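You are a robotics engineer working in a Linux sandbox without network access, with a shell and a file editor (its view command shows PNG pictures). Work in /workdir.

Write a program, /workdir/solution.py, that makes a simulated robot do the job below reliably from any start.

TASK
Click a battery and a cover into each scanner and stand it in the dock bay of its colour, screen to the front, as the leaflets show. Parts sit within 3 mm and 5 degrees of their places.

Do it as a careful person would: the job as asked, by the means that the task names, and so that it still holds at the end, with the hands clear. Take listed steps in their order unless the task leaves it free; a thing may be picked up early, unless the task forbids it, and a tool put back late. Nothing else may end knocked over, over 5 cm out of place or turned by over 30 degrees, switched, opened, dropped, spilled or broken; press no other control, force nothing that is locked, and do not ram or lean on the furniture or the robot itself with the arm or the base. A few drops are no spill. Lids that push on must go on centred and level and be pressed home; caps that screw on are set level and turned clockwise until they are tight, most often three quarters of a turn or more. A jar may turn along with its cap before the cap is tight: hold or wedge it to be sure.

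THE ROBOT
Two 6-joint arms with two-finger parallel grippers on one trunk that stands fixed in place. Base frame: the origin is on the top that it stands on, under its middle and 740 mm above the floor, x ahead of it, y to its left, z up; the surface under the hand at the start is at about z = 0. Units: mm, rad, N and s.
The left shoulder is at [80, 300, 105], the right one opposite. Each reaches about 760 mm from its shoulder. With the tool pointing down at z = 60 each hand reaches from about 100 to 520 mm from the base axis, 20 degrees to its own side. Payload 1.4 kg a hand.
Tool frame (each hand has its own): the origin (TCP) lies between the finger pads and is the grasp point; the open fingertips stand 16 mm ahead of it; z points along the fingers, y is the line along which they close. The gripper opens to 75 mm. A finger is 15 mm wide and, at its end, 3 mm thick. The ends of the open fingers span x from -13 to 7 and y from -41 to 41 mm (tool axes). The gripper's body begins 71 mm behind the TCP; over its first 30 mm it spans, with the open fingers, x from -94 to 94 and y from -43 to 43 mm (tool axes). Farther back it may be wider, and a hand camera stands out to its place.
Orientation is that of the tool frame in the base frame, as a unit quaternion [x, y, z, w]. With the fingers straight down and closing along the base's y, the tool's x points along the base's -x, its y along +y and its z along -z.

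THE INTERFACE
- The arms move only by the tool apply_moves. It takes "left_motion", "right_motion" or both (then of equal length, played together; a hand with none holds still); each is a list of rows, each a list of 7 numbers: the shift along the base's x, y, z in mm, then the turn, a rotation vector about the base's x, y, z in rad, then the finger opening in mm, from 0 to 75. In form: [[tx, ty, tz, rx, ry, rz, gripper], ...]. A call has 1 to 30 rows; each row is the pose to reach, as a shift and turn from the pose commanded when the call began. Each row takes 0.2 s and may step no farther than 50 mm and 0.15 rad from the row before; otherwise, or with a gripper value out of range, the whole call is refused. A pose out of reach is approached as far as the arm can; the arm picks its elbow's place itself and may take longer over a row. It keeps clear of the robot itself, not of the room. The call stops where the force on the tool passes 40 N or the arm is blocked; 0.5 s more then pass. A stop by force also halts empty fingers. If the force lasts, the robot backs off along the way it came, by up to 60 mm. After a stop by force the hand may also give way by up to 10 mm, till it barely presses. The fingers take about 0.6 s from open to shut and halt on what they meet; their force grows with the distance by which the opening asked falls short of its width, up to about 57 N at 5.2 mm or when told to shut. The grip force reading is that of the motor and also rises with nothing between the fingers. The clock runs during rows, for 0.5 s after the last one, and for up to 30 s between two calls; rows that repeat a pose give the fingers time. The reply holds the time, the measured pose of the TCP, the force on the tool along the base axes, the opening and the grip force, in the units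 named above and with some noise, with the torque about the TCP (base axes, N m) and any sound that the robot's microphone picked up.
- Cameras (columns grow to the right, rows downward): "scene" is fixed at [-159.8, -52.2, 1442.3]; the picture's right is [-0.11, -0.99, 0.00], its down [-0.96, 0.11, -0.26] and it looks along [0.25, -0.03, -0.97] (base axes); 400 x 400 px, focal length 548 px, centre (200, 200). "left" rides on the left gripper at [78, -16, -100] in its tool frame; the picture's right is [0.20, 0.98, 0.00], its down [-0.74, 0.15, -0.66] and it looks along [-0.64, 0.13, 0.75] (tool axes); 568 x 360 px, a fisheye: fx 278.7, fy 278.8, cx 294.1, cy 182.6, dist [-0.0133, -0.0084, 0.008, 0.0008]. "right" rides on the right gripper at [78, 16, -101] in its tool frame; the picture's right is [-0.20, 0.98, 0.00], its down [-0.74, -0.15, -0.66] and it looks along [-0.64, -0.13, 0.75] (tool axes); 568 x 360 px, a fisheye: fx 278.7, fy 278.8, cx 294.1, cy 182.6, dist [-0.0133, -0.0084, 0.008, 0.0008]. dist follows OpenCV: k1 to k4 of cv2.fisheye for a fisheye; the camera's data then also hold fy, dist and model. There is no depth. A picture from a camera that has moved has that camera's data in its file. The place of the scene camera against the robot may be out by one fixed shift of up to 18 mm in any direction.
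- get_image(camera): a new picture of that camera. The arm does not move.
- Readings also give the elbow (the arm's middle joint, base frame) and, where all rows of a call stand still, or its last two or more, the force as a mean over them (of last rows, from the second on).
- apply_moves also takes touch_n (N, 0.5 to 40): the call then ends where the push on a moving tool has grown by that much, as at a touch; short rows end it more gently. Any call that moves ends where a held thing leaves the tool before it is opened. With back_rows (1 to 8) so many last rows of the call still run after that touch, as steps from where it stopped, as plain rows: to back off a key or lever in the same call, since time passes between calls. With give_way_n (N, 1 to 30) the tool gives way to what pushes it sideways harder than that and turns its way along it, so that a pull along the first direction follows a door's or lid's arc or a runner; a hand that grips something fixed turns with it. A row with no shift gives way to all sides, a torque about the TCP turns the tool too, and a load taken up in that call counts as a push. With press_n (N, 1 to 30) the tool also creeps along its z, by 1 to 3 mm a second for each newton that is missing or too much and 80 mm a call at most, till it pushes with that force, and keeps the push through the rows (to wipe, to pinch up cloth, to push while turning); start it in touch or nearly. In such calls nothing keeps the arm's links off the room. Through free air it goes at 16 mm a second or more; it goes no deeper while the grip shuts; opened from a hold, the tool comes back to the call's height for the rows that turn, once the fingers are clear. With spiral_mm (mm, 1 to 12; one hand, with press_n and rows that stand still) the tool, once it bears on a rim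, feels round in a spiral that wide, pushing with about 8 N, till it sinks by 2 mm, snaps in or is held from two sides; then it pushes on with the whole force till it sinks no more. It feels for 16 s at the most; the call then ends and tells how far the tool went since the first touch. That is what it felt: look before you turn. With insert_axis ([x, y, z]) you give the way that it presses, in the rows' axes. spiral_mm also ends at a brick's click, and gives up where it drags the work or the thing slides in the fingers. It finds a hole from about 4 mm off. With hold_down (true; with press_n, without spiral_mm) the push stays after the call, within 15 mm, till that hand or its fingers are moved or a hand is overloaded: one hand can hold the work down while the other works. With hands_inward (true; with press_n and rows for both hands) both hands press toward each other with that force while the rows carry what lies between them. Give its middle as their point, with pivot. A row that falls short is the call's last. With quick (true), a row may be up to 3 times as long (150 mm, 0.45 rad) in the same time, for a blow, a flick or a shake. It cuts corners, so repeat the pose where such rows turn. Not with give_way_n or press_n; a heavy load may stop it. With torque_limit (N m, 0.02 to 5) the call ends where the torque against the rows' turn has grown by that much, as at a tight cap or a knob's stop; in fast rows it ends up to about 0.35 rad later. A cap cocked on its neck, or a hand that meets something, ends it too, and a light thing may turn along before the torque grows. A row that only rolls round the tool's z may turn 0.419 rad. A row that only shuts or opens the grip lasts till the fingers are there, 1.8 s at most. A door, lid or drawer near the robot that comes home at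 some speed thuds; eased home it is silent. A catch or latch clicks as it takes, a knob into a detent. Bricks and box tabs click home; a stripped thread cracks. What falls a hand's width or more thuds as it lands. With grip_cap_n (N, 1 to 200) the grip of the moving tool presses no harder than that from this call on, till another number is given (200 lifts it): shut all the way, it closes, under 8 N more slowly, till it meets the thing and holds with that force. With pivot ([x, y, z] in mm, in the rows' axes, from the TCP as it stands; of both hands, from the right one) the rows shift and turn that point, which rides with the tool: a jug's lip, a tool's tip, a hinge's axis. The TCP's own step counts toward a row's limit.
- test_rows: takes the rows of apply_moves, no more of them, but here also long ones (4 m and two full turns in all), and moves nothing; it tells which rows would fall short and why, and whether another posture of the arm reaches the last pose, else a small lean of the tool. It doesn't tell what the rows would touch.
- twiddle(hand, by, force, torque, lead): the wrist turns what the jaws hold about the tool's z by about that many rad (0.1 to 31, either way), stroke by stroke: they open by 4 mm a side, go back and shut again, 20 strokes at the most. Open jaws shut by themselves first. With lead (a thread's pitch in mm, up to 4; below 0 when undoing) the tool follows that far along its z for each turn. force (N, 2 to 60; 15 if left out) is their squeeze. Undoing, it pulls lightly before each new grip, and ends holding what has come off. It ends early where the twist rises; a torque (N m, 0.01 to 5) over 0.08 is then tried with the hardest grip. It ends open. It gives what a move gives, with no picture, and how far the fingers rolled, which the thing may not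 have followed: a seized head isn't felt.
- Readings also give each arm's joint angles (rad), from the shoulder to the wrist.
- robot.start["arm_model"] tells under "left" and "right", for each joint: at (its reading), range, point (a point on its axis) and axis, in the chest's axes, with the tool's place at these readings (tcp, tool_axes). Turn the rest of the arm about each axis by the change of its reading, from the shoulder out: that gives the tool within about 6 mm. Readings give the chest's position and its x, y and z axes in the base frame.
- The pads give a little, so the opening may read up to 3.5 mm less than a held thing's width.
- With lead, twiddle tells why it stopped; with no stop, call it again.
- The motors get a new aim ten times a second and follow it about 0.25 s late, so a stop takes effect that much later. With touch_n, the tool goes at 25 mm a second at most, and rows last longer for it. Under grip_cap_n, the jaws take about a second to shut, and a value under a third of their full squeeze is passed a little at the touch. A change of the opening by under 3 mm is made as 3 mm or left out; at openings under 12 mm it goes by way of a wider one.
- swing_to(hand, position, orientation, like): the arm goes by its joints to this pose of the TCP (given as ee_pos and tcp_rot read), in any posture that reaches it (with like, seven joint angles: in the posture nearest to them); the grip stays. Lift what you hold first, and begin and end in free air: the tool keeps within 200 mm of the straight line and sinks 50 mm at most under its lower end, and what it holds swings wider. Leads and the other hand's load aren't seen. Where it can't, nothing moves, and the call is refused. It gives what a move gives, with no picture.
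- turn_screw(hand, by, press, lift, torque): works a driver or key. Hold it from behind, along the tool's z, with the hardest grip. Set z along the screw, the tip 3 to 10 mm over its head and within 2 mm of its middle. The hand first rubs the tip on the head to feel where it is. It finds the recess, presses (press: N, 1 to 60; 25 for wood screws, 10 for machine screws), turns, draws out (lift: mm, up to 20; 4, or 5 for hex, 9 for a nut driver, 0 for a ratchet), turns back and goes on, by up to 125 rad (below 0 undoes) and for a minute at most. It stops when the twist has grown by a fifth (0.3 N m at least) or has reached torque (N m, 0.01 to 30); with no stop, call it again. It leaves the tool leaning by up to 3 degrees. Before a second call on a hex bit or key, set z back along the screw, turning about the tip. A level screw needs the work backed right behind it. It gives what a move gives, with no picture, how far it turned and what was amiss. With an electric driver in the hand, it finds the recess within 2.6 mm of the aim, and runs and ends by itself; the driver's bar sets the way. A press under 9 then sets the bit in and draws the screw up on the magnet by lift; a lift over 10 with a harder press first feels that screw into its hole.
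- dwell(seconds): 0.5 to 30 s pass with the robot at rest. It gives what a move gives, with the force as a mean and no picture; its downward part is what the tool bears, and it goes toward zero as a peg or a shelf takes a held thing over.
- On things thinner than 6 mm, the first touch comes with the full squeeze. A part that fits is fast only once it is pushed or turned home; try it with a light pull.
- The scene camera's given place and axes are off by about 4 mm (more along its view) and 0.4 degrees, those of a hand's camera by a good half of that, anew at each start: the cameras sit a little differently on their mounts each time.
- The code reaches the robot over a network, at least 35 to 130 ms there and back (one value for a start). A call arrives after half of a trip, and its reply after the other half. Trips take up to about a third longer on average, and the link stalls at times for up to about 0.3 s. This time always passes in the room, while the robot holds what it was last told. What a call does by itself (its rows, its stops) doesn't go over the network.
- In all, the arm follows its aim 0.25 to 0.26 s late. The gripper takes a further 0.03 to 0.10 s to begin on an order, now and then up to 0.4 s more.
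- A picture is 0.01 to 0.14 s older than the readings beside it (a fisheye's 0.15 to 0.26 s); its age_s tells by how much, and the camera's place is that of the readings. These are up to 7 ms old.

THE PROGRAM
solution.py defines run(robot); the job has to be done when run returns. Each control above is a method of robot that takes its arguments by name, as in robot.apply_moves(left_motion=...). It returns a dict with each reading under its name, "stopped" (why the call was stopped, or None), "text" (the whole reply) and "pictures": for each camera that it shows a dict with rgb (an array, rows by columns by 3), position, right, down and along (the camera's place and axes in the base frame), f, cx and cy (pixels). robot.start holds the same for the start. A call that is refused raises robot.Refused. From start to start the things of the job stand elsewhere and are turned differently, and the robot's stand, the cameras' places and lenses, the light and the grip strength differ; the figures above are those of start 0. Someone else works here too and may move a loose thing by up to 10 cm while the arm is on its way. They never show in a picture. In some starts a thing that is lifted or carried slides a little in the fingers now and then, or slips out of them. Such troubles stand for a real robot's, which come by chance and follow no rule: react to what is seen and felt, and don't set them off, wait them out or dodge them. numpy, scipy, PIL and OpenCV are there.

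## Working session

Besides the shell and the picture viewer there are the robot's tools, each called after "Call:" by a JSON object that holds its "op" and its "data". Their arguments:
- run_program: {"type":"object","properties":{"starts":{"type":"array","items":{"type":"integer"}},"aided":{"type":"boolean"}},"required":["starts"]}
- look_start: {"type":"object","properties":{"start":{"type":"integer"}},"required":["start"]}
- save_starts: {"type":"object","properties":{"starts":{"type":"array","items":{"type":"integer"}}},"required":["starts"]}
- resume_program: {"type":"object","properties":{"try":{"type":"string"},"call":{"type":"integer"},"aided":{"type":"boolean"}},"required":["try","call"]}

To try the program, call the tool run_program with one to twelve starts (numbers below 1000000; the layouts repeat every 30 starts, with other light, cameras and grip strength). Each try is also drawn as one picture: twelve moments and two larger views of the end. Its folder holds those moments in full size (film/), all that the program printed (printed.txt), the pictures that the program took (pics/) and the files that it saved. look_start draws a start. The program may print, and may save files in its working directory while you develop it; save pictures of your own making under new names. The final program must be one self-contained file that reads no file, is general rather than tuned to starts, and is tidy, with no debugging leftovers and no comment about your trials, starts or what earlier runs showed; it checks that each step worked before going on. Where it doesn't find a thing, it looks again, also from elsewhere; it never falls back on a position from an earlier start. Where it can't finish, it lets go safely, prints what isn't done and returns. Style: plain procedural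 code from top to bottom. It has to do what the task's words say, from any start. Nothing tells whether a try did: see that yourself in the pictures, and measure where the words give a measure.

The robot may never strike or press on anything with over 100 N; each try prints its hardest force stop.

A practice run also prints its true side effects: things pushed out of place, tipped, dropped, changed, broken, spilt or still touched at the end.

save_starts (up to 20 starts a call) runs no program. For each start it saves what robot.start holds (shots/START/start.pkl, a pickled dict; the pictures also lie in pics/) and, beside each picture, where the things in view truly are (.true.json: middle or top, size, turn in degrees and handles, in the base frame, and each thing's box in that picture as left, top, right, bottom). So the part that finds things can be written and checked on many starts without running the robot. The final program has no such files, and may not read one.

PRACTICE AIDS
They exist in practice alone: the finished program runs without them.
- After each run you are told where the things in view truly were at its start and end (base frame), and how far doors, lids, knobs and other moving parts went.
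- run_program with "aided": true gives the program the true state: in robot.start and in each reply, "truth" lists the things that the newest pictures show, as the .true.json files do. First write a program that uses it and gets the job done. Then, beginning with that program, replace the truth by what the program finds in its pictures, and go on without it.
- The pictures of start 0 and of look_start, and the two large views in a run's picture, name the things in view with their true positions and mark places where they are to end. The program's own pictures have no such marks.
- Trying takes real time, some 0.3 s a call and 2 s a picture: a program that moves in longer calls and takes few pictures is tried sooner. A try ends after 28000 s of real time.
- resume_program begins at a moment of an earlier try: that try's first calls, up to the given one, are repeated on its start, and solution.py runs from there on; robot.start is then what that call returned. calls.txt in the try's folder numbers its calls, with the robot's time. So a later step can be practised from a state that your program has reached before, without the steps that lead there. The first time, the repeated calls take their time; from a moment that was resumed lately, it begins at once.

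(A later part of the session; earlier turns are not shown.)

```bash
cd /workdir && cat src/40_look.py
```

```text
# ---------------------------------------------------------------- keeping track

def slot_of(thing):
    return 30 + 3 * thing["slot"] + np.arange(3)


def loosen(thing, place, angle, afresh=False):
    """Makes a thing's place and turn on the table less certain."""
    rows = slot_of(thing)
    if afresh:
        world["spread"][rows] = world["spread"][:, rows] = 0
    world["spread"][rows, rows] += np.square([place, place, angle])


def new_thing(kind, colour, pose):
    free = min(set(range(SLOTS)) - {thing["slot"] for thing in things})
    thing = {"kind": kind, "colour": colour, "pose": pose, "hand": None, "slot": free, "seen": None, "lost": False}
    loosen(thing, 40, 0.5, afresh=True)
    return thing


def forget(thing):
    things[:] = [other for other in things if other is not thing]


def lose(thing):
    """Notes that a thing is not where it was, or not in the fingers any more."""
    if thing["hand"]:
        arms[thing["hand"]]["held"] = thing["hand"] = None
        thing["pose"] = flat(*thing["pose"][:2, 3], yaw_of(thing["pose"]))
        loosen(thing, 40, 0.5, afresh=True)
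        if thing["kind"] in SEAT:
            forget(thing)
    thing["lost"], world["last seen"] = True, thing["pose"]


def prediction(hand, thing):
    """A thing's pose in a camera's frame, how that depends on all that is estimated, and its covariance."""
    pose, links = thing["pose"], np.zeros((6, len(world["spread"])))
    own_axes = np.kron(np.eye(2), pose[:3, :3].T)
    for name, sign in ((hand, -1), (thing["hand"], 1)):
        if name:
            rates = jacobian(name, true_joints(name), pose[:3, 3])
            links[:, arms[name]["first"]:][:, :15] += sign * own_axes @ np.c_[rates, rates, np.eye(6, 3)]
    noise = np.diag(np.square([0.1, 0.1, 0.15, 0.002, 0.002, 0.001]))
    if thing["hand"]:
        noise = noise + grip_spread(thing["grip"], 1.0, 0.02)
    else:
        links[:, slot_of(thing)] = own_axes[:, [0, 1, 5]]
    return inverse(eye_pose(hand)) @ pose, links, links @ world["spread"] @ links.T + noise


def correct(change):
    for hand in HANDS:
        arms[hand]["bias"] += change[arms[hand]["first"]:][:15]
    for thing in things:
        x, y, yaw = change[slot_of(thing)]
        thing["pose"] = frame(turn([0, 0, yaw]) @ thing["pose"][:3, :3], thing["pose"][:3, 3] + [x, y, 0])
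    for thing in things:
        if thing["hand"]:
            thing["pose"] = tool_pose(thing["hand"]) @ thing["grip"]
        elif thing.get("docked"):
            thing["pose"] = bay_pose(thing["colour"])


def try_fit(picture, thing, guess=None, others=None):
    expected, links, spread = prediction(picture["hand"], thing)
    found = fit(picture, shape_of(thing), expected, spread, others or surroundings(picture, thing), guess)
    miss = untwist(inverse(expected) @ found["pose"])
    return dict(found, miss=miss, links=links, spread=spread, surprise=miss @ np.linalg.solve(spread, miss))


def convincing(found, share=0.35):
    return found["quality"] > 0.6 and found["share"] > share and found["surprise"] < 45


def take_in(thing, found):
    """Kalman update of the joints' offsets and of all places with one fit."""
    prior = np.linalg.inv(found["spread"])
    gain = world["spread"] @ found["links"].T @ prior
    world["spread"] -= gain @ (found["spread"] - np.linalg.inv(prior + found["information"])) @ gain.T
    correct(gain @ found["miss"])
    thing.update(seen=world["looks"], lost=False)


# ---------------------------------------------------------------- finding things

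def top_view(picture, height, grain):
    """Tones, less the table's, of a level plane as seen from above: x, y, the tones and where they are known."""
    eye = eye_pose(picture["hand"])
    x, y = np.meshgrid(np.arange(-20, 540, grain), eye[1, 3] + np.arange(-400, 400, grain), indexing="ij")
    points = np.stack([x, y, np.full(x.shape, height)], -1)
    seen = apply(inverse(eye), points)
    known = in_picture(picture, seen, 1) & (np.linalg.norm(seen, axis=-1) < 2.3 * (eye[2, 3] - height))
    for place, pieces in blinds(picture):
        for piece in pieces:
            known[known] = entry(piece, inverse(place)[:3, 3], seen[known] @ place[:3, :3]) > 1
    tone = sample(picture["tones"], project(picture, seen))
    plain = tone[known & (x > 100) & (x < 440) & (y < wall_y())]
    if len(plain) < 200:
        return x, y, tone, known & False
    middle = np.median(plain, 0)
    plain = plain[(plain[:, 0] >= middle[0]) & (np.linalg.norm(plain[:, 1:] - middle[1:], axis=1) < 0.5)]
    return x, y, tone - (np.median(plain, 0) if len(plain) else middle), known


def blinds(picture):
    """What the picture's own hand, and what it holds, hide."""
    arm = arms[picture["hand"]]
    found = [(inverse(arm["mount"]), hand_shape(round(arm["gap"], 1), "blind")[:7])]
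    return found + ([(inverse(arm["mount"]) @ arm["held"]["grip"], shape_of(arm["held"]))] if arm["held"] else [])


def likeness(tone, stuff):
    """From 0 to 1, how much tones, less the table's, look like this stuff."""
    strength = np.hypot(tone[..., 1], tone[..., 2])
    if stuff == "black":
        return np.clip((-0.3 - tone[..., 0]) / 0.2, 0, 1) * np.clip((1.1 - strength) / 0.3, 0, 1)
    if stuff == "grey":
        return np.clip((tone[..., 2] - 0.1) / 0.15, 0, 1) * np.clip((1.0 - strength) / 0.2, 0, 1)
    hue = (tones(PAINT[stuff]) - tones(PAINT["table"]))[1:]
    return np.clip((3 * tone[..., 1:] @ hue / np.linalg.norm(hue) - 2 * strength - 0.4) / 0.3, 0, 1)


def templates(kind, colour, x, y):
    """For points in a thing's own frame: each stuff, where it has to be, and where it must not be."""
    def within(across, along, middle=0.0):
        return (np.abs(x - middle) < across) & (np.abs(y) < along)

    if kind == "dock":
        return [(name, within(36, 16, bay_x(name)), within(56, 45, bay_x(name)) & ~within(42, 30, bay_x(name)))
                for name in COLOURS]
    across, along = np.divide(SIZE[kind][:2], 2)
    body, ring = within(across - 1, along - 1), within(across + 16, along + 16) & ~within(across + 4, along + 4)
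    if kind == "scanner":
        return [(colour, body & ~within(25, 36), ring | within(16, 26))]
    return [("black" if kind == "cover" else "grey", body, ring)]


def candidates(view, kind, colour):
    """The best matches (x, y, yaw) of a thing's template in a top view."""
    x, y, tone, known = view
    grain = x[1, 0] - x[0, 0]
    size = int((190 if kind == "dock" else np.hypot(*SIZE[kind][:2]) / 2 + 18) / grain)
    dx, dy = np.meshgrid(*[np.arange(-size, size + 1) * grain] * 2, indexing="ij")
    maps = {stuff: (likeness(tone, stuff) * known).astype(np.float32) for stuff, _, _ in templates(kind, colour, dx, dy)}
    if sum(layer.sum() for layer in maps.values()) * grain ** 2 < 900:
        return []
    yaws = np.radians(np.arange(-105, -74, 5) if kind == "dock" else np.arange(0, 180, 10))
    scores = []
    for yaw in yaws:
        parts = templates(kind, colour, dx * np.cos(yaw) + dy * np.sin(yaw), dy * np.cos(yaw) - dx * np.sin(yaw))
        scores.append(np.mean([cv2.filter2D(maps[stuff], -1, yes / yes.sum() - no / no.sum(), borderType=cv2.BORDER_CONSTANT)
                               for stuff, yes, no in parts], 0))
    best, turned, found = np.max(scores, 0), np.argmax(scores, 0), []
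    while len(found) < (7 if kind in SEAT else 2) and best.max() > (0.2 if kind == "dock" else 0.4):
        at = np.unravel_index(best.argmax(), best.shape)
        found.append((x[at], y[at], yaws[turned[at]]))
        best[np.hypot(x - x[at], y - y[at]) < 40] = 0
    return found


def taken(pose):
    """Whether a place lies on the robot, or on something that this look has already found."""
    others = [thing for thing in things if thing["seen"] != world["looks"] and not thing.get("docked")]
    place = np.r_[pose[:2, 3], 8][None]
    return min(trunk_distance(place)[0], *(block_distance(place, *block)[0] for block in blocks(others))) < 8


def adopt(picture, kind, colour, seen):
    """Fits a candidate, given in the camera's frame, either way round. Takes it in as a known thing or a new one."""
    pose = eye_pose(picture["hand"]) @ seen
    if taken(pose) or any(thing.get(kind) and not thing["hand"] and apart(thing["pose"], pose) < 45 for thing in things):
        return
    stale = [thing for thing in all_of(kind, colour) if not thing["hand"] and thing["seen"] != world["looks"]]
    known = min(stale, key=lambda thing: apart(thing["pose"], pose), default=None)
    fresh = new_thing(kind, colour, flat(*pose[:2, 3], yaw_of(pose)))
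    fresh.update({part: known.get(part) for part in SEAT} if known else {})
    others = surroundings(picture, fresh, without=known)
    tries = [try_fit(picture, dict(fresh, pose=fresh["pose"] @ flat(0, 0, yaw)), others=others)
             for yaw in ((0, np.pi) if kind in ("scanner", "battery") else (0,))]
    best, *rivals = sorted(tries, key=lambda found: -found["quality"])
    if not convincing(best, 0.3 if kind == "dock" else 0.55) or best["quality"] < (0.85 if kind == "cover" else 0.68):
        return
    if any(best["quality"] < 0.08 + other["quality"] for other in rivals):
        return
    for yaw in () if known is None else (0, np.pi) if kind == "cover" else (0,):
        guess = best["pose"] @ flat(0, 0, yaw)
        found = try_fit(picture, known, guess)
        if convincing(found, 0.3) and distance(found["pose"], guess) < 15:
            return take_in(known, found)
    pose = eye_pose(picture["hand"]) @ best["pose"]
    if known and (kind not in SEAT or apart(known["pose"], pose) < 35):
        fresh = known
        loosen(fresh, 40, 0.5, afresh=True)
    else:
        things.append(fresh)
    fresh["pose"] = flat(*pose[:2, 3], yaw_of(pose))
    take_in(fresh, try_fit(picture, fresh, best["pose"]))


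def recheck(picture, thing):
    """Fits a known thing where it is expected. Returns the fit, or None where that is no use."""
    expected, _, spread = prediction(picture["hand"], thing)
    reach = 190 if thing["kind"] == "dock" else SIZE[thing["kind"]][1] / 2
    ends = apply(expected, np.array([[0, 0, 0], [1, 0, 0], [-1, 0, 0], [0, 1, 0], [0, -1, 0]]) * reach)
    if np.trace(spread[:3, :3]) > 150 or not (in_picture(picture, ends) & (np.linalg.norm(ends, axis=1) < 420)).any():
        return None
    found = try_fit(picture, thing)
    if convincing(found):
        take_in(thing, found)
    return found


def stands_in_bay(picture, scanner):
    """Whether a picture shows a scanner standing at the bottom of its bay."""
    standing = dict(scanner, pose=bay_pose(scanner["colour"]), slot=find("dock")["slot"])
    expected, _, spread = prediction(picture["hand"], standing)
    spread += np.diag(np.square([2, 2, 2, 0.05, 0.05, 0.05]))
    found = fit(picture, shape_of(scanner), expected, spread, surroundings(picture, standing, without=scanner))
    foot = apply(inverse(expected) @ found["pose"], [FOOT])[0] - FOOT
    return found["quality"] > 0.55 and found["share"] > 0.25 and np.abs(foot).max() < 6


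def sits_in_seat(picture, scanner, kind, within):
    """Whether a picture shows a battery or cover within so many mm of its seat."""
    part = dict(scanner, kind=kind, colour=None, pose=seat_of(scanner["pose"], kind))
    expected, _, spread = prediction(picture["hand"], part)
    spread += np.diag(np.square([1.5, 1.5, 2, 0.05, 0.05, 0.03]))
    others = surroundings(picture, part, without=scanner) + [(expected @ shift(z=-SEAT[kind]), shape("scanner", scanner["colour"]))]
    found = fit(picture, shape_of(part), expected, spread, others)
    return found["quality"] > 0.6 and distance(expected, found["pose"]) < within


def grip_spread(grip, slid, rolled):
    """Covariance, in a held part's frame, of a grip that may have slid and rolled between the pads."""
    causes = np.kron(np.eye(2), grip[:3, :3].T)
    causes[:3, 3:] = grip[:3, :3].T @ np.cross(np.eye(3), grip[:3, 3] - [0, 0, 10]).T
    causes = causes * [slid, 0.3, slid, 0.004 + rolled / 10, rolled, 0.004 + rolled / 10]
    return causes @ causes.T


def check_hold(picture):
    """Fits the held part's pose in the fingers."""
    arm = arms[picture["hand"]]
    thing, to_eye = arm["held"], inverse(arm["mount"])
    tries = [(thing["taken as"], 0.8, 0.015, 0)] + [(thing["grip"], 4, 0.12, roll) for roll in (0, 0.15, -0.15, 0.3, -0.3)]
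    for grip, slid, rolled, roll in tries:
        spread = grip_spread(grip, slid, rolled)
        guess = to_eye @ shift(z=10) @ twist([0, 0, 0, 0, roll, 0]) @ shift(z=-10) @ thing["grip"]
        found = fit(picture, shape_of(thing), to_eye @ grip, spread, surroundings(picture, thing), guess, (14, 8, 4, 2))
        miss = untwist(inverse(to_eye @ grip) @ found["pose"])
        if found["quality"] > 0.55 and miss @ np.linalg.solve(spread, miss) < 30:
            thing["grip"] = arm["mount"] @ found["pose"]
            thing["pose"] = tool_pose(picture["hand"]) @ thing["grip"]
            if slid > 1:
                thing["taken as"] = thing["grip"]
            return
    raise Trouble("the %s is not seen in the fingers" % thing["kind"])


def glance(picture, target):
    """Fits the held part and a target where it is expected. Returns whether the target is there."""
    if arms[picture["hand"]]["held"]:
        check_hold(picture)
    if target["kind"] != "dock" and not target["hand"]:
        loosen(target, 0.6, 0.006)
    found = try_fit(picture, target)
    if convincing(found, 0.08):
        take_in(target, found)
    return target["seen"] == world["looks"]


def look_at(hand, target):
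    """Takes a picture of a target. Looks again, and all round, where it is not there."""
    for _ in range(2):
        picture = take_picture(hand)
        if glance(picture, target):
            return
        ask("dwell", seconds=0.5)
    if not target["hand"]:
        survey(picture)
    if target["seen"] != world["looks"]:
        if not target["hand"]:
            lose(target)
        raise Trouble("the %s is not where it was" % target["kind"])


def look_around(hand):
    picture = take_picture(hand)
    if arms[hand]["held"]:
        check_hold(picture)
    elif arms[hand]["gap"] > 40:
        fit_mount(picture)
    survey(picture)


def survey(picture):
    """Checks all known things in a picture, and finds new or moved ones."""
    hand = picture["hand"]
    for kind, colour in [("scanner", colour) for colour in COLOURS] + [("dock", None), ("cover", None), ("battery", None)]:
        known = all_of(kind, colour)
        fits = [None if thing["hand"] or thing.get("docked") else recheck(picture, thing) for thing in known]
        if kind == "scanner" and known and known[0]["lost"] and known[0].get("cover") and stands_in_bay(picture, known[0]):
            known[0].update(docked=True, lost=False, pose=bay_pose(colour))
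        settled = any(thing["hand"] or thing.get("docked") or thing["seen"] == world["looks"] for thing in known)
        if kind in SEAT or not settled:
            to_eye = inverse(eye_pose(hand))
            view = top_view(picture, {"scanner": 12, "dock": 30, "cover": 7, "battery": 12}[kind], 3.0)
            for x, y, yaw in candidates(view, kind, colour):
                adopt(picture, kind, colour, to_eye @ flat(x, y, yaw))
        for thing, found in zip(known, fits):
            gone = found and found["share"] > 0.8 and found["quality"] < 0.4
            if kind in SEAT and not thing["hand"] and thing["seen"] != world["looks"] and (gone or taken(thing["pose"])):
                world["last seen"] = thing["pose"]
                forget(thing)


def missing():
    """How many things of the job are not known, or are not where they were."""
    there = [thing for thing in things if not thing["lost"]]
    count = {kind: sum(thing["kind"] == kind for thing in there) + sum(bool(thing.get(kind)) for thing in things)
             for kind in (*SIZE, "dock")}
    return sum(max(0, len(COLOURS) - count[kind]) for kind in SIZE) + 1 - count["dock"]
```

```bash
cd /workdir && cat src/50_plan.py src/60_act.py
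```

```text
# ---------------------------------------------------------------- choosing grips and places

def grip_for(kind, yaw, tilt, along=0.0):
    """A part's pose in the tool frame when the fingers take it from above, with their lowest corner at TIP_HEIGHT."""
    tool = pointing([0, 0, 0], yaw, tilt)
    tips = apply(tool, [(6.1, 0, 17), (-7.2, 0, 17)])
    pad = apply(tool, [(-1.5, 0, 12)])[0]
    return inverse(shift(-pad[0], along - pad[1], TIP_HEIGHT[kind] - tips[:, 2].min()) @ tool)


@lru_cache(None)
def grips(kind):
    """Ways to take a part off the table, the best first. Some serve to fit it or pass it on, others only to move it."""
    width, length, _ = SIZE[kind]
    found = []
    for yaw in (90, -90, 0, 180) if kind == "battery" else (90, -90):
        across = width if yaw % 180 else length
        for tilt in (0, 12, -12, 24, -24, 35, -35):
            for along in {"scanner": (-12, -30, 12), "cover": (0, 20, -20), "battery": (0, -14)[:1 + bool(yaw % 180)]}[kind]:
                for spare in (18, 11):
                    cost = abs(tilt) / 12 + abs(along) / 30 + (yaw % 180 == 0) + 1.5 * (spare < 15) + 0.2 * (yaw < 0)
                    serves = yaw == 90 and along < 0 if kind == "scanner" else yaw % 180 != 0 and along == 0
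                    found.append({"cost": cost, "grip": grip_for(kind, *np.radians([yaw, tilt]), along),
                                  "opening": across + spare, "width": across, "serves": serves and abs(tilt) <= 12})
    return sorted(found, key=lambda way: way["cost"])


def room_at(hand, tools, opening, skip=(), load=None):
    """For each tool pose, the room round the arm there and a little above it; negative where it is out of reach."""
    tools = np.reshape(tools, (-1, 4, 4))
    room = np.full(len(tools), 99.0)
    for height in (0, 35):
        q = joints_for(hand, shift(z=height) @ tools)
        room[joint_room(hand, q) < (0.0 if height else 0.05)] = -99
        for some in np.array_split(np.flatnonzero(room > 0), len(room) // 300 + 1):
            if len(some):
                room[some] = np.minimum(room[some], clearance(hand, q[some], opening, load, skip, partner=False))
    return room


def risk_at(hand, tools, opening):
    """The cost of tool poses that are near a joint's stop, near the robot itself, or near where a step has failed."""
    q = joints_for(hand, tools)
    cost = 10 * np.maximum(0, 0.2 - joint_room(hand, q)) + np.maximum(0, 22 - own_room(hand, *arm_balls(hand, q, opening))) / 5
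    for snag in world["snags"]:
        away = np.linalg.norm((tools - snag) * [21, 21, 21, 1], axis=(1, 2))
        cost += 3 * (away < 5) + (away < 50)
    return cost


def picks(thing, hands=HANDS):
    """The hands and grips that can take a thing as it lies, with their cost, the best first."""
    found = []
    for hand, opening in product(hands, {way["opening"] for way in grips(thing["kind"])}):
        ways = [way for way in grips(thing["kind"]) if way["opening"] == opening]
        tools = thing["pose"] @ inverse([way["grip"] for way in ways])
        room = room_at(hand, tools, opening, [thing])
        fine = np.flatnonzero(room > 2.5)
        if len(fine):
            costs = risk_at(hand, tools[fine], opening) + np.maximum(0, 8 - room[fine]) / 2
            found += [(ways[k]["cost"] + cost, hand, ways[k]) for k, cost in zip(fine, costs)]
    return sorted(found, key=lambda pick: pick[0])


def best_reach(tools, thing):
    """The hand, and the one of these tool poses, with which a thing is best touched."""
    options = []
    for hand in HANDS:
        fine = np.flatnonzero(room_at(hand, tools, 45, [thing]) > 3)
        options += [(risk_at(hand, tools[[k]], 45)[0] + 0.2 * k, hand, k) for k in fine]
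    if not options:
        raise Trouble("the %s is out of reach" % thing["kind"])
    return min(options)[1:]


def seat_of(scanner_pose, kind):
    return scanner_pose @ shift(z=SEAT[kind])


def seat_turn(hand, grip, scanner, kind):
    """The turn with which a part in this grip is best set on its seat (a cover goes either way round), or None."""
    yaws = np.array([0, np.pi] if kind == "cover" else [0])
    tools = np.array([seat_of(scanner["pose"], kind) @ flat(0, 0, yaw) @ inverse(grip) for yaw in yaws])
    fine = room_at(hand, tools, SIZE[kind][0] + 10, [scanner]) > 2.5
    if fine.any() and abs(grip[1, 0]) > 0.9 and grip[2, 2] < -0.93:
        return yaws[(joint_room(hand, joints_for(hand, tools)) + 9 * fine).argmax()]
    return None


def held_at(grip):
    """How far from a part's middle, toward its head, the pads hold it."""
    return apply(inverse(grip), [PADS])[0, 1]


def docking_hand(colour):
    return "left" if bay_pose(colour)[1, 3] > 0 else "right"


def docking_grip(hand, colour, along):
    """A scanner's pose in the tool frame when the fingers take it from the screen side, slanting toward its foot.

    The more they slant, the better the camera sees the foot, and the shorter is the reach.
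    """
    for slant in np.radians([65, 60, 55, 50, 45, 40]):
        grip = inverse(frame(turn([slant, 0, 0]) @ turn([0, 0, -np.pi / 2]), [0, along, 9]) @ shift(z=-8))
        tools = np.array([shift(z=height) @ bay_pose(colour) @ inverse(grip) for height in (0, 45)])
        if joint_room(hand, joints_for(hand, tools)).min() > 0.17:
            break
    return grip


def table_spots(xs, ys, yaws):
    x, y, yaw = [part.ravel() for part in np.meshgrid(xs, ys, np.radians(yaws))]
    return frame(turn(np.outer(yaw, [0, 0, 1])), np.c_[x, y, 0 * x])


def room_on_table(thing, spots, skip=()):
    """For each spot, how far a thing that lay there would stay from everything else."""
    balls = load_balls(thing["kind"])
    centres = apply(spots, balls[:, :3])
    gaps = [block_distance(centres, *block) for block in blocks([thing, *skip])]
    gaps += [np.linalg.norm(centres[..., :2], axis=-1) - 110, leaflet_distance(centres) - 30, wall_y() - 120 - centres[..., 1]]
    gaps += [np.linalg.norm(centres[..., :2] - foot_of(hand)[:2], axis=-1) - 130 for hand in HANDS]
    return (np.min(gaps, 0) - balls[:, 3]).min(1)


def plan_move(thing, spots, costs):
    """The hand, grip and spot that bring a thing to a cheap one of these spots, or else a good step toward it."""
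    options = picks(thing)
    free = room_on_table(thing, spots)
    costs = np.where(free > 12, costs + np.maximum(0, 25 - free) / 8, np.inf)
    if not options or not np.isfinite(costs).any():
        raise Trouble("the %s cannot be taken, or has no place to go" % thing["kind"])
    goal = spots[costs.argmin()]
    for direct in (True, False):
        if not direct:
            spots = table_spots(range(170, 381, 30), range(-420, 421, 35), range(0, 360, 20))
            free = room_on_table(thing, spots)
            turned = np.abs(np.angle((spots[:, 0, 0] + 1j * spots[:, 1, 0]) / (goal[0, 0] + 1j * goal[1, 0])))
            costs = np.where(free > 22, np.linalg.norm(spots[:, :2, 3] - goal[:2, 3], axis=1) / 50 + 2 * turned, np.inf)
        order = np.argsort(costs)[:min(np.isfinite(costs).sum(), 1200)]
        plans = []
        for cost, hand, way in options[:16]:
            tools = spots[order] @ inverse(way["grip"])
            near = np.flatnonzero(joint_room(hand, joints_for(hand, tools)) > 0.12)[:150]
            fine = near[room_at(hand, tools[near], way["opening"], [thing]) > 6] if len(near) else near
            if len(fine):
                total = cost + costs[order[fine]] + risk_at(hand, tools[fine], way["opening"])
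                plans.append((total.min(), hand, way, spots[order[fine[total.argmin()]]]))
        if plans:
            return min(plans, key=lambda plan: plan[0])[1:]
    raise Trouble("there is no way to move the %s" % thing["kind"])


def handy(scanner, spots, skip):
    """For each spot, whether the hands could do all that is left to do with a scanner that lay there."""
    giver = OTHER[docking_hand(scanner["colour"])]
    fine = np.ones(len(spots), bool)
    for hand, kind in ((giver, "scanner"), ("left", "battery"), ("right", "cover")):
        if not scanner.get(kind) and fine.any():
            seats = spots[fine] @ shift(z=SEAT.get(kind, 0))
            holds = [grip_for(kind, yaw, 0) for yaw in (np.pi / 2, -np.pi / 2)] if kind in SEAT else [grips(kind)[0]["grip"]]
            fine[fine] = np.max([room_at(hand, seats @ inverse(grip), SIZE[kind][0] + 11, skip) for grip in holds], 0) > 3
    return fine


# ---------------------------------------------------------------- searching

def park(hand):
    """Takes a hand out of the other's way."""
    home = pointing([255, SIDE[hand] * 315, 165], 0, 0.1)
    if distance(tool_pose(hand), home) > 30:
        travel(hand, home)


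def make_way(hand, goal):
    """Parks the other hand where it is near a tool pose."""
    other = OTHER[hand]
    near = apart(tool_pose(other), goal) < 330 or SIDE[other] * tool_pose(other)[1, 3] < 150
    if near and SIDE[hand] * goal[1, 3] < 200:
        park(other)


def go_to(hand, goal, skip=()):
    make_way(hand, goal)
    travel(hand, goal, skip)


def covered_by(hand, tools, cells):
    """For tool poses, which points on the table their camera shows well."""
    seen = apply(inverse(tools @ arms[hand]["mount"]), cells)
    column, row = np.moveaxis(project(world["lens"][hand], seen), -1, 0)
    return (seen[..., 2] > 0) & (np.abs(column - 290) < 205) & (row > 35) & (row < 140) & (np.linalg.norm(seen, axis=-1) < 400)


def search(done, near=None):
    """Looks from the places that show the most of the table not yet seen, till done() holds."""
    cells = table_spots(range(70, 471, 25), range(-600, 601, 25), [0])[:, :3, 3]
    unseen = np.ones(len(cells))
    if near is not None:
        unseen = 0.01 + np.exp(-0.5 * (np.linalg.norm(cells[:, :2] - near[:2, 3], axis=1) / 80) ** 2)
    views = table_spots(range(180, 381, 50), range(-520, 521, 65), range(-140, 141, 35)) @ pointing([0, 0, 150])
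    fresh = {hand: joint_room(hand, joints_for(hand, views)) > 0.07 for hand in HANDS}
    shown = {hand: covered_by(hand, views, cells) for hand in HANDS}
    for _ in range(24 if near is None else 10):
        if done():
            return True
        dock = find("dock")
        worth = unseen * (np.abs(cells[:, 1] - (dock["pose"][1, 3] if dock else 0)) < (470 if dock else 300))
        worth[cells[:, 0] > 380] *= 1 if dock else 3
        options = []
        for hand in HANDS:
            usable = np.flatnonzero(fresh[hand] & (SIDE[hand] * views[:, 1, 3] > -20))
            q = joints_for(hand, views[usable])
            clear = clearance(hand, q, 75, partner=False) > 15
            gains = shown[hand][usable] @ worth * clear / (1 + 0.12 * np.abs(q - true_joints(hand)).max(1))
            options.append((gains.max(), hand, usable[gains.argmax()]))
        _, hand, best = max(options)
        fresh[hand][best] = False
        if arms[hand]["opening"] < 75 and not arms[hand]["held"]:
            set_fingers(hand, 75)
        make_way(hand, views[best])
        path = plan_way(hand, views[best])
        if path is not None:
            run_along(hand, path)
            look_around(hand)
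            unseen[shown[hand][best]] *= 0.15
    return done()


# ---------------------------------------------------------------- handling

def servo(hand, target, goal, within, tries=4, point=PADS, height=0.3):
    """Looks and corrects till the tool is within some mm of the pose that goal() gives. Height counts by that share."""
    matters = np.array([1, 1, height, 30, 30, 30])
    for _ in range(tries):
        look_at(hand, target)
        miss = np.linalg.norm(matters * miss_of(hand, goal(), point))
        if miss < within:
            return
        if miss > 25:
            raise Trouble("the %s has moved" % target["kind"])
        if miss > 5:
            checked(slide(hand, goal()))
        nudge(hand, goal(), 0.75 * within, point, matters)
    if np.linalg.norm(matters * miss_of(hand, goal(), point)) > 1.5 + within:
        raise Trouble("the %s hand does not get to its place" % hand)


def close_on(hand, thing, width):
    """Shuts the fingers and, if they hold the thing, ties it to the hand."""
    grip = inverse(tool_pose(hand)) @ thing["pose"]
    set_fingers(hand, 0)
    if abs(arms[hand]["gap"] - width + 1.5) > 4:
        set_fingers(hand, min(75, width + 18))
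        raise Trouble("the fingers missed the %s" % thing["kind"])
    across = max((sign * grip[:3, k] for k in (0, 1) for sign in (1, -1)), key=lambda axis: axis[1])
    grip = frame(turn(np.cross(across, [0, 1, 0])), [0, 0, 0]) @ grip
    grip = shift(y=-apply(grip, [[0, 0, 10]])[0, 1]) @ grip
    thing.update({"hand": hand, "grip": grip, "taken as": grip, "width": width})
    arms[hand]["held"] = thing


def let_go(hand, opening):
    thing = arms[hand]["held"]
    relax(hand)
    thing["hand"] = arms[hand]["held"] = None
    set_fingers(hand, opening)
    return thing


def withdraw(hand, up=0.0, back=0.0):
    """Lifts the tool and draws it back along its fingers by so many mm, as far as the arm can."""
    path = straight(hand, tool_pose(hand), shift(z=up) @ tool_pose(hand) @ shift(z=-back), step=5.0)
    path = path[np.minimum.accumulate(joint_room(hand, path)) > min(0.015, joint_room(hand, true_joints(hand)))]
    if len(path):
        checked(follow(hand, path, 14.0))


def pick_up(hand, thing, way):
    def above(height):
        return shift(z=height) @ thing["pose"] @ inverse(way["grip"])

    world["snags"].append(above(0))
    go_to(hand, above(40))
    set_fingers(hand, way["opening"])
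    look_around(hand)
    if not any(thing is other for other in things):
        raise Trouble("the %s is not where it was" % thing["kind"])
    servo(hand, thing, lambda: above(35), 3)
    if room_at(hand, above(0), way["opening"], [thing])[0] < 1 or not accepted(hand, straight(hand, above(35), above(-2))):
        raise Trouble("the %s cannot be taken as planned" % thing["kind"])
    checked(slide(hand, above(0)))
    servo(hand, thing, lambda: above(0), 1.5, tries=3, height=0.8 if thing["kind"] == "battery" else 0.55)
    close_on(hand, thing, way["width"])
    world["snags"].pop()
    withdraw(hand, up=35)
    check_hold(take_picture(hand))


def put_down(hand, spot):
    thing = arms[hand]["held"]

    def above(height):
        return shift(z=height) @ spot @ inverse(thing["grip"])

    world["snags"].append(above(0))
    go_to(hand, above(35), [thing])
    look_around(hand)
    if room_on_table(thing, spot[None])[0] < 3:
        raise Trouble("the place for the %s is no longer free" % thing["kind"])
    checked(slide(hand, above(8)))
    checked(slide(hand, above(-3), 4.0, free=False))
    if tool_pose(hand)[2, 3] > above(9)[2, 3]:
        raise Trouble("something lies under the %s" % thing["kind"])
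    world["snags"].pop()
    let_go(hand, min(75, thing["width"] + 14))
    thing["pose"] = flat(*thing["pose"][:2, 3], yaw_of(thing["pose"]))
    loosen(thing, 2.5, 0.04, afresh=True)
    withdraw(hand, up=40)
    look_at(hand, thing)


def lay_aside(hand):
    """Lays what a hand holds on a free spot nearby."""
    thing = arms[hand]["held"]
    if thing["kind"] == "scanner" and from_front(thing):
        hand_over(hand, thing, grip_for("scanner", np.pi / 2, 0, held_at(thing["grip"]) - 44))
        hand = OTHER[hand]
    spots = table_spots(range(170, 381, 30), range(-420, 421, 30), range(0, 360, 20))
    spots = spots[(room_on_table(thing, spots) > 20) & (joint_room(hand, joints_for(hand, spots @ inverse(thing["grip"]))) > 0.15)]
    spots = spots[np.argsort([distance(spot, thing["pose"]) for spot in spots])[:200]]
    spots = spots[room_at(hand, spots @ inverse(thing["grip"]), thing["width"] + 14) > 5]
    if not len(spots):
        raise Trouble("there is no room to lay the %s down" % thing["kind"])
    risk = risk_at(hand, spots @ inverse(thing["grip"]), thing["width"] + 14)
    put_down(hand, spots[(risk + np.arange(len(spots)) / 20).argmin()])


def press(hand, scanner, goal, limit, astray=lambda: False):
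    """Pushes down ever harder, up to a force, while it steers toward the pose that goal() gives. True at a click."""
    clicks = world["clicks"]
    for _ in range(limit // 3):
        glance(take_picture(hand), scanner)
        if astray() or arms[hand]["force"][2] > limit or push(hand, goal(), 4.0)["stopped"] or world["clicks"] > clicks:
            break
    relax(hand)
    return world["clicks"] > clicks


def fit_part(hand, part, scanner):
    """Sets the held battery or cover on its seat and presses till it clicks."""
    kind = part["kind"]
    yaw = seat_turn(hand, part["grip"], scanner, kind)
    rim = {"battery": 9, "cover": 3}[kind]

    def above(height):
        return shift(z=height) @ seat_of(scanner["pose"], kind) @ flat(0, 0, yaw) @ inverse(part["grip"])

    def astray():
        miss = miss_of(hand, above(0), PADS)
        return np.hypot(*miss[:2]) > 1.5 and -miss[2] > rim - 1.5 and arms[hand]["force"][2] > 7

    go_to(hand, above(rim + 25))
    servo(hand, scanner, lambda: above(rim + 22), 3)
    for _ in range(4):
        checked(slide(hand, above(rim + 4)))
        servo(hand, scanner, lambda: above(rim + 3), 0.7, tries=5)
        clicks = world["clicks"]
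        checked(slide(hand, shift(z=above(rim - 5)[2, 3] - tool_pose(hand)[2, 3]) @ tool_pose(hand), 4.0, free=False))
        clicked = world["clicks"] > clicks or press(hand, scanner, lambda: above(0), PRESS, astray)
        if arms[hand]["held"] and not clicked:
            look_at(hand, scanner)
        miss = miss_of(hand, above(0), PADS)
        if not arms[hand]["held"] or clicked or np.hypot(*miss[:2]) < 3 and -miss[2] < 0.6 * rim + 0.5:
            break
    else:
        raise Trouble("the %s does not go into its seat" % kind)
    if arms[hand]["held"]:
        forget(let_go(hand, part["width"] + 10))
    scanner[kind] = "home" if clicked else "loose"
    withdraw(hand, up=35)


def press_home(scanner, kind):
    """Presses with the fingertips on a battery or cover that lies in its seat but was not heard to click."""
    def above(height, yaw):
        return scanner["pose"] @ pointing([0, 0, SEAT[kind] + SIZE[kind][2] + height], yaw) @ shift(*np.negative(TIPS))

    yaws = np.radians([90, -90, 0, 180])
    hand, best = best_reach(np.array([above(0, yaw) for yaw in yaws]), scanner)
    yaw = yaws[best]
    go_to(hand, above(35, yaw), [scanner])
    set_fingers(hand, 45)
    servo(hand, scanner, lambda: above(30, yaw), 3)
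    if not sits_in_seat(take_picture(hand), scanner, kind, 7):
        scanner[kind], world["last seen"] = None, scanner["pose"]
        raise Trouble("the %s does not lie in its seat" % kind)
    set_fingers(hand, 0)
    checked(slide(hand, above(10, yaw)))
    servo(hand, scanner, lambda: above(9, yaw), 1.5)
    clicks = world["clicks"]
    checked(slide(hand, above(-4, yaw), 4.0, free=False))
    clicked = world["clicks"] > clicks or press(hand, scanner, lambda: above(0, yaw), 33)
    withdraw(hand, up=35)
    set_fingers(hand, 75)
    look_at(hand, scanner)
    if not clicked and not sits_in_seat(take_picture(hand), scanner, kind, 2):
        raise Trouble("the %s does not click in" % kind)
    scanner[kind] = "home"


def from_front(scanner):
    """Whether a held scanner is held from the screen side."""
    return scanner["grip"][2, 2] > 0


def hand_over(giver, scanner, grip):
    """Passes a scanner to the other hand, which takes it from the other side with this grip."""
    taker = OTHER[giver]
    behind = taker if from_front(scanner) else giver
    shown = flat(235, 0, np.pi * (behind == "left")) @ frame(turn([np.radians(60), 0, 0]), [0, 0, 135])

    def short(length):
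        return scanner["pose"] @ inverse(grip) @ shift(z=-length)

    go_to(giver, shown @ inverse(scanner["grip"]))
    check_hold(take_picture(giver))
    if abs(held_at(grip) - held_at(scanner["grip"])) < 37:
        raise Trouble("the scanner has slid in the fingers")
    set_fingers(taker, 75)
    travel(taker, short(60))
    servo(taker, scanner, lambda: short(50), 3)
    checked(slide(taker, short(0)))
    servo(taker, scanner, lambda: short(0), 1.5, tries=3)
    close_on(taker, scanner, scanner["width"])
    arms[giver]["held"] = None
    set_fingers(giver, 75)
    withdraw(giver, back=55)
    check_hold(take_picture(taker))


def stand_in_dock(hand, scanner):
    """Lowers the held scanner into its bay. It is top-heavy to the back, so it is stood against the back wall."""
    dock, depth = find("dock"), BAY_TOP - BAY_FLOOR

    def above(height, short=0.0):
        return shift(z=height) @ bay_pose(scanner["colour"]) @ shift(z=-short) @ inverse(scanner["grip"])

    foot = apply(scanner["grip"], [FOOT])[0]
    go_to(hand, above(depth + 18, 50))
    look_at(hand, dock)
    checked(slide(hand, above(depth + 9)))
    servo(hand, dock, lambda: above(depth + 6), 1.3, point=foot)
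    for height, short in ((depth - 8, 0), (8, -1), (-3, -1.5)):
        checked(slide(hand, above(height, short), 6.0, free=False))
        look_at(hand, dock)
        if tool_pose(hand)[2, 3] > above(max(height, 0) + 5)[2, 3]:
            raise Trouble("the scanner does not go into its bay")
    let_go(hand, scanner["width"] + 11)
    scanner.update(docked=True, pose=bay_pose(scanner["colour"]))
    withdraw(hand, back=60)
    if not stands_in_bay(take_picture(hand), scanner):
        scanner.update(docked=False, lost=True)
        raise Trouble("the scanner is not seen standing in its bay")
```

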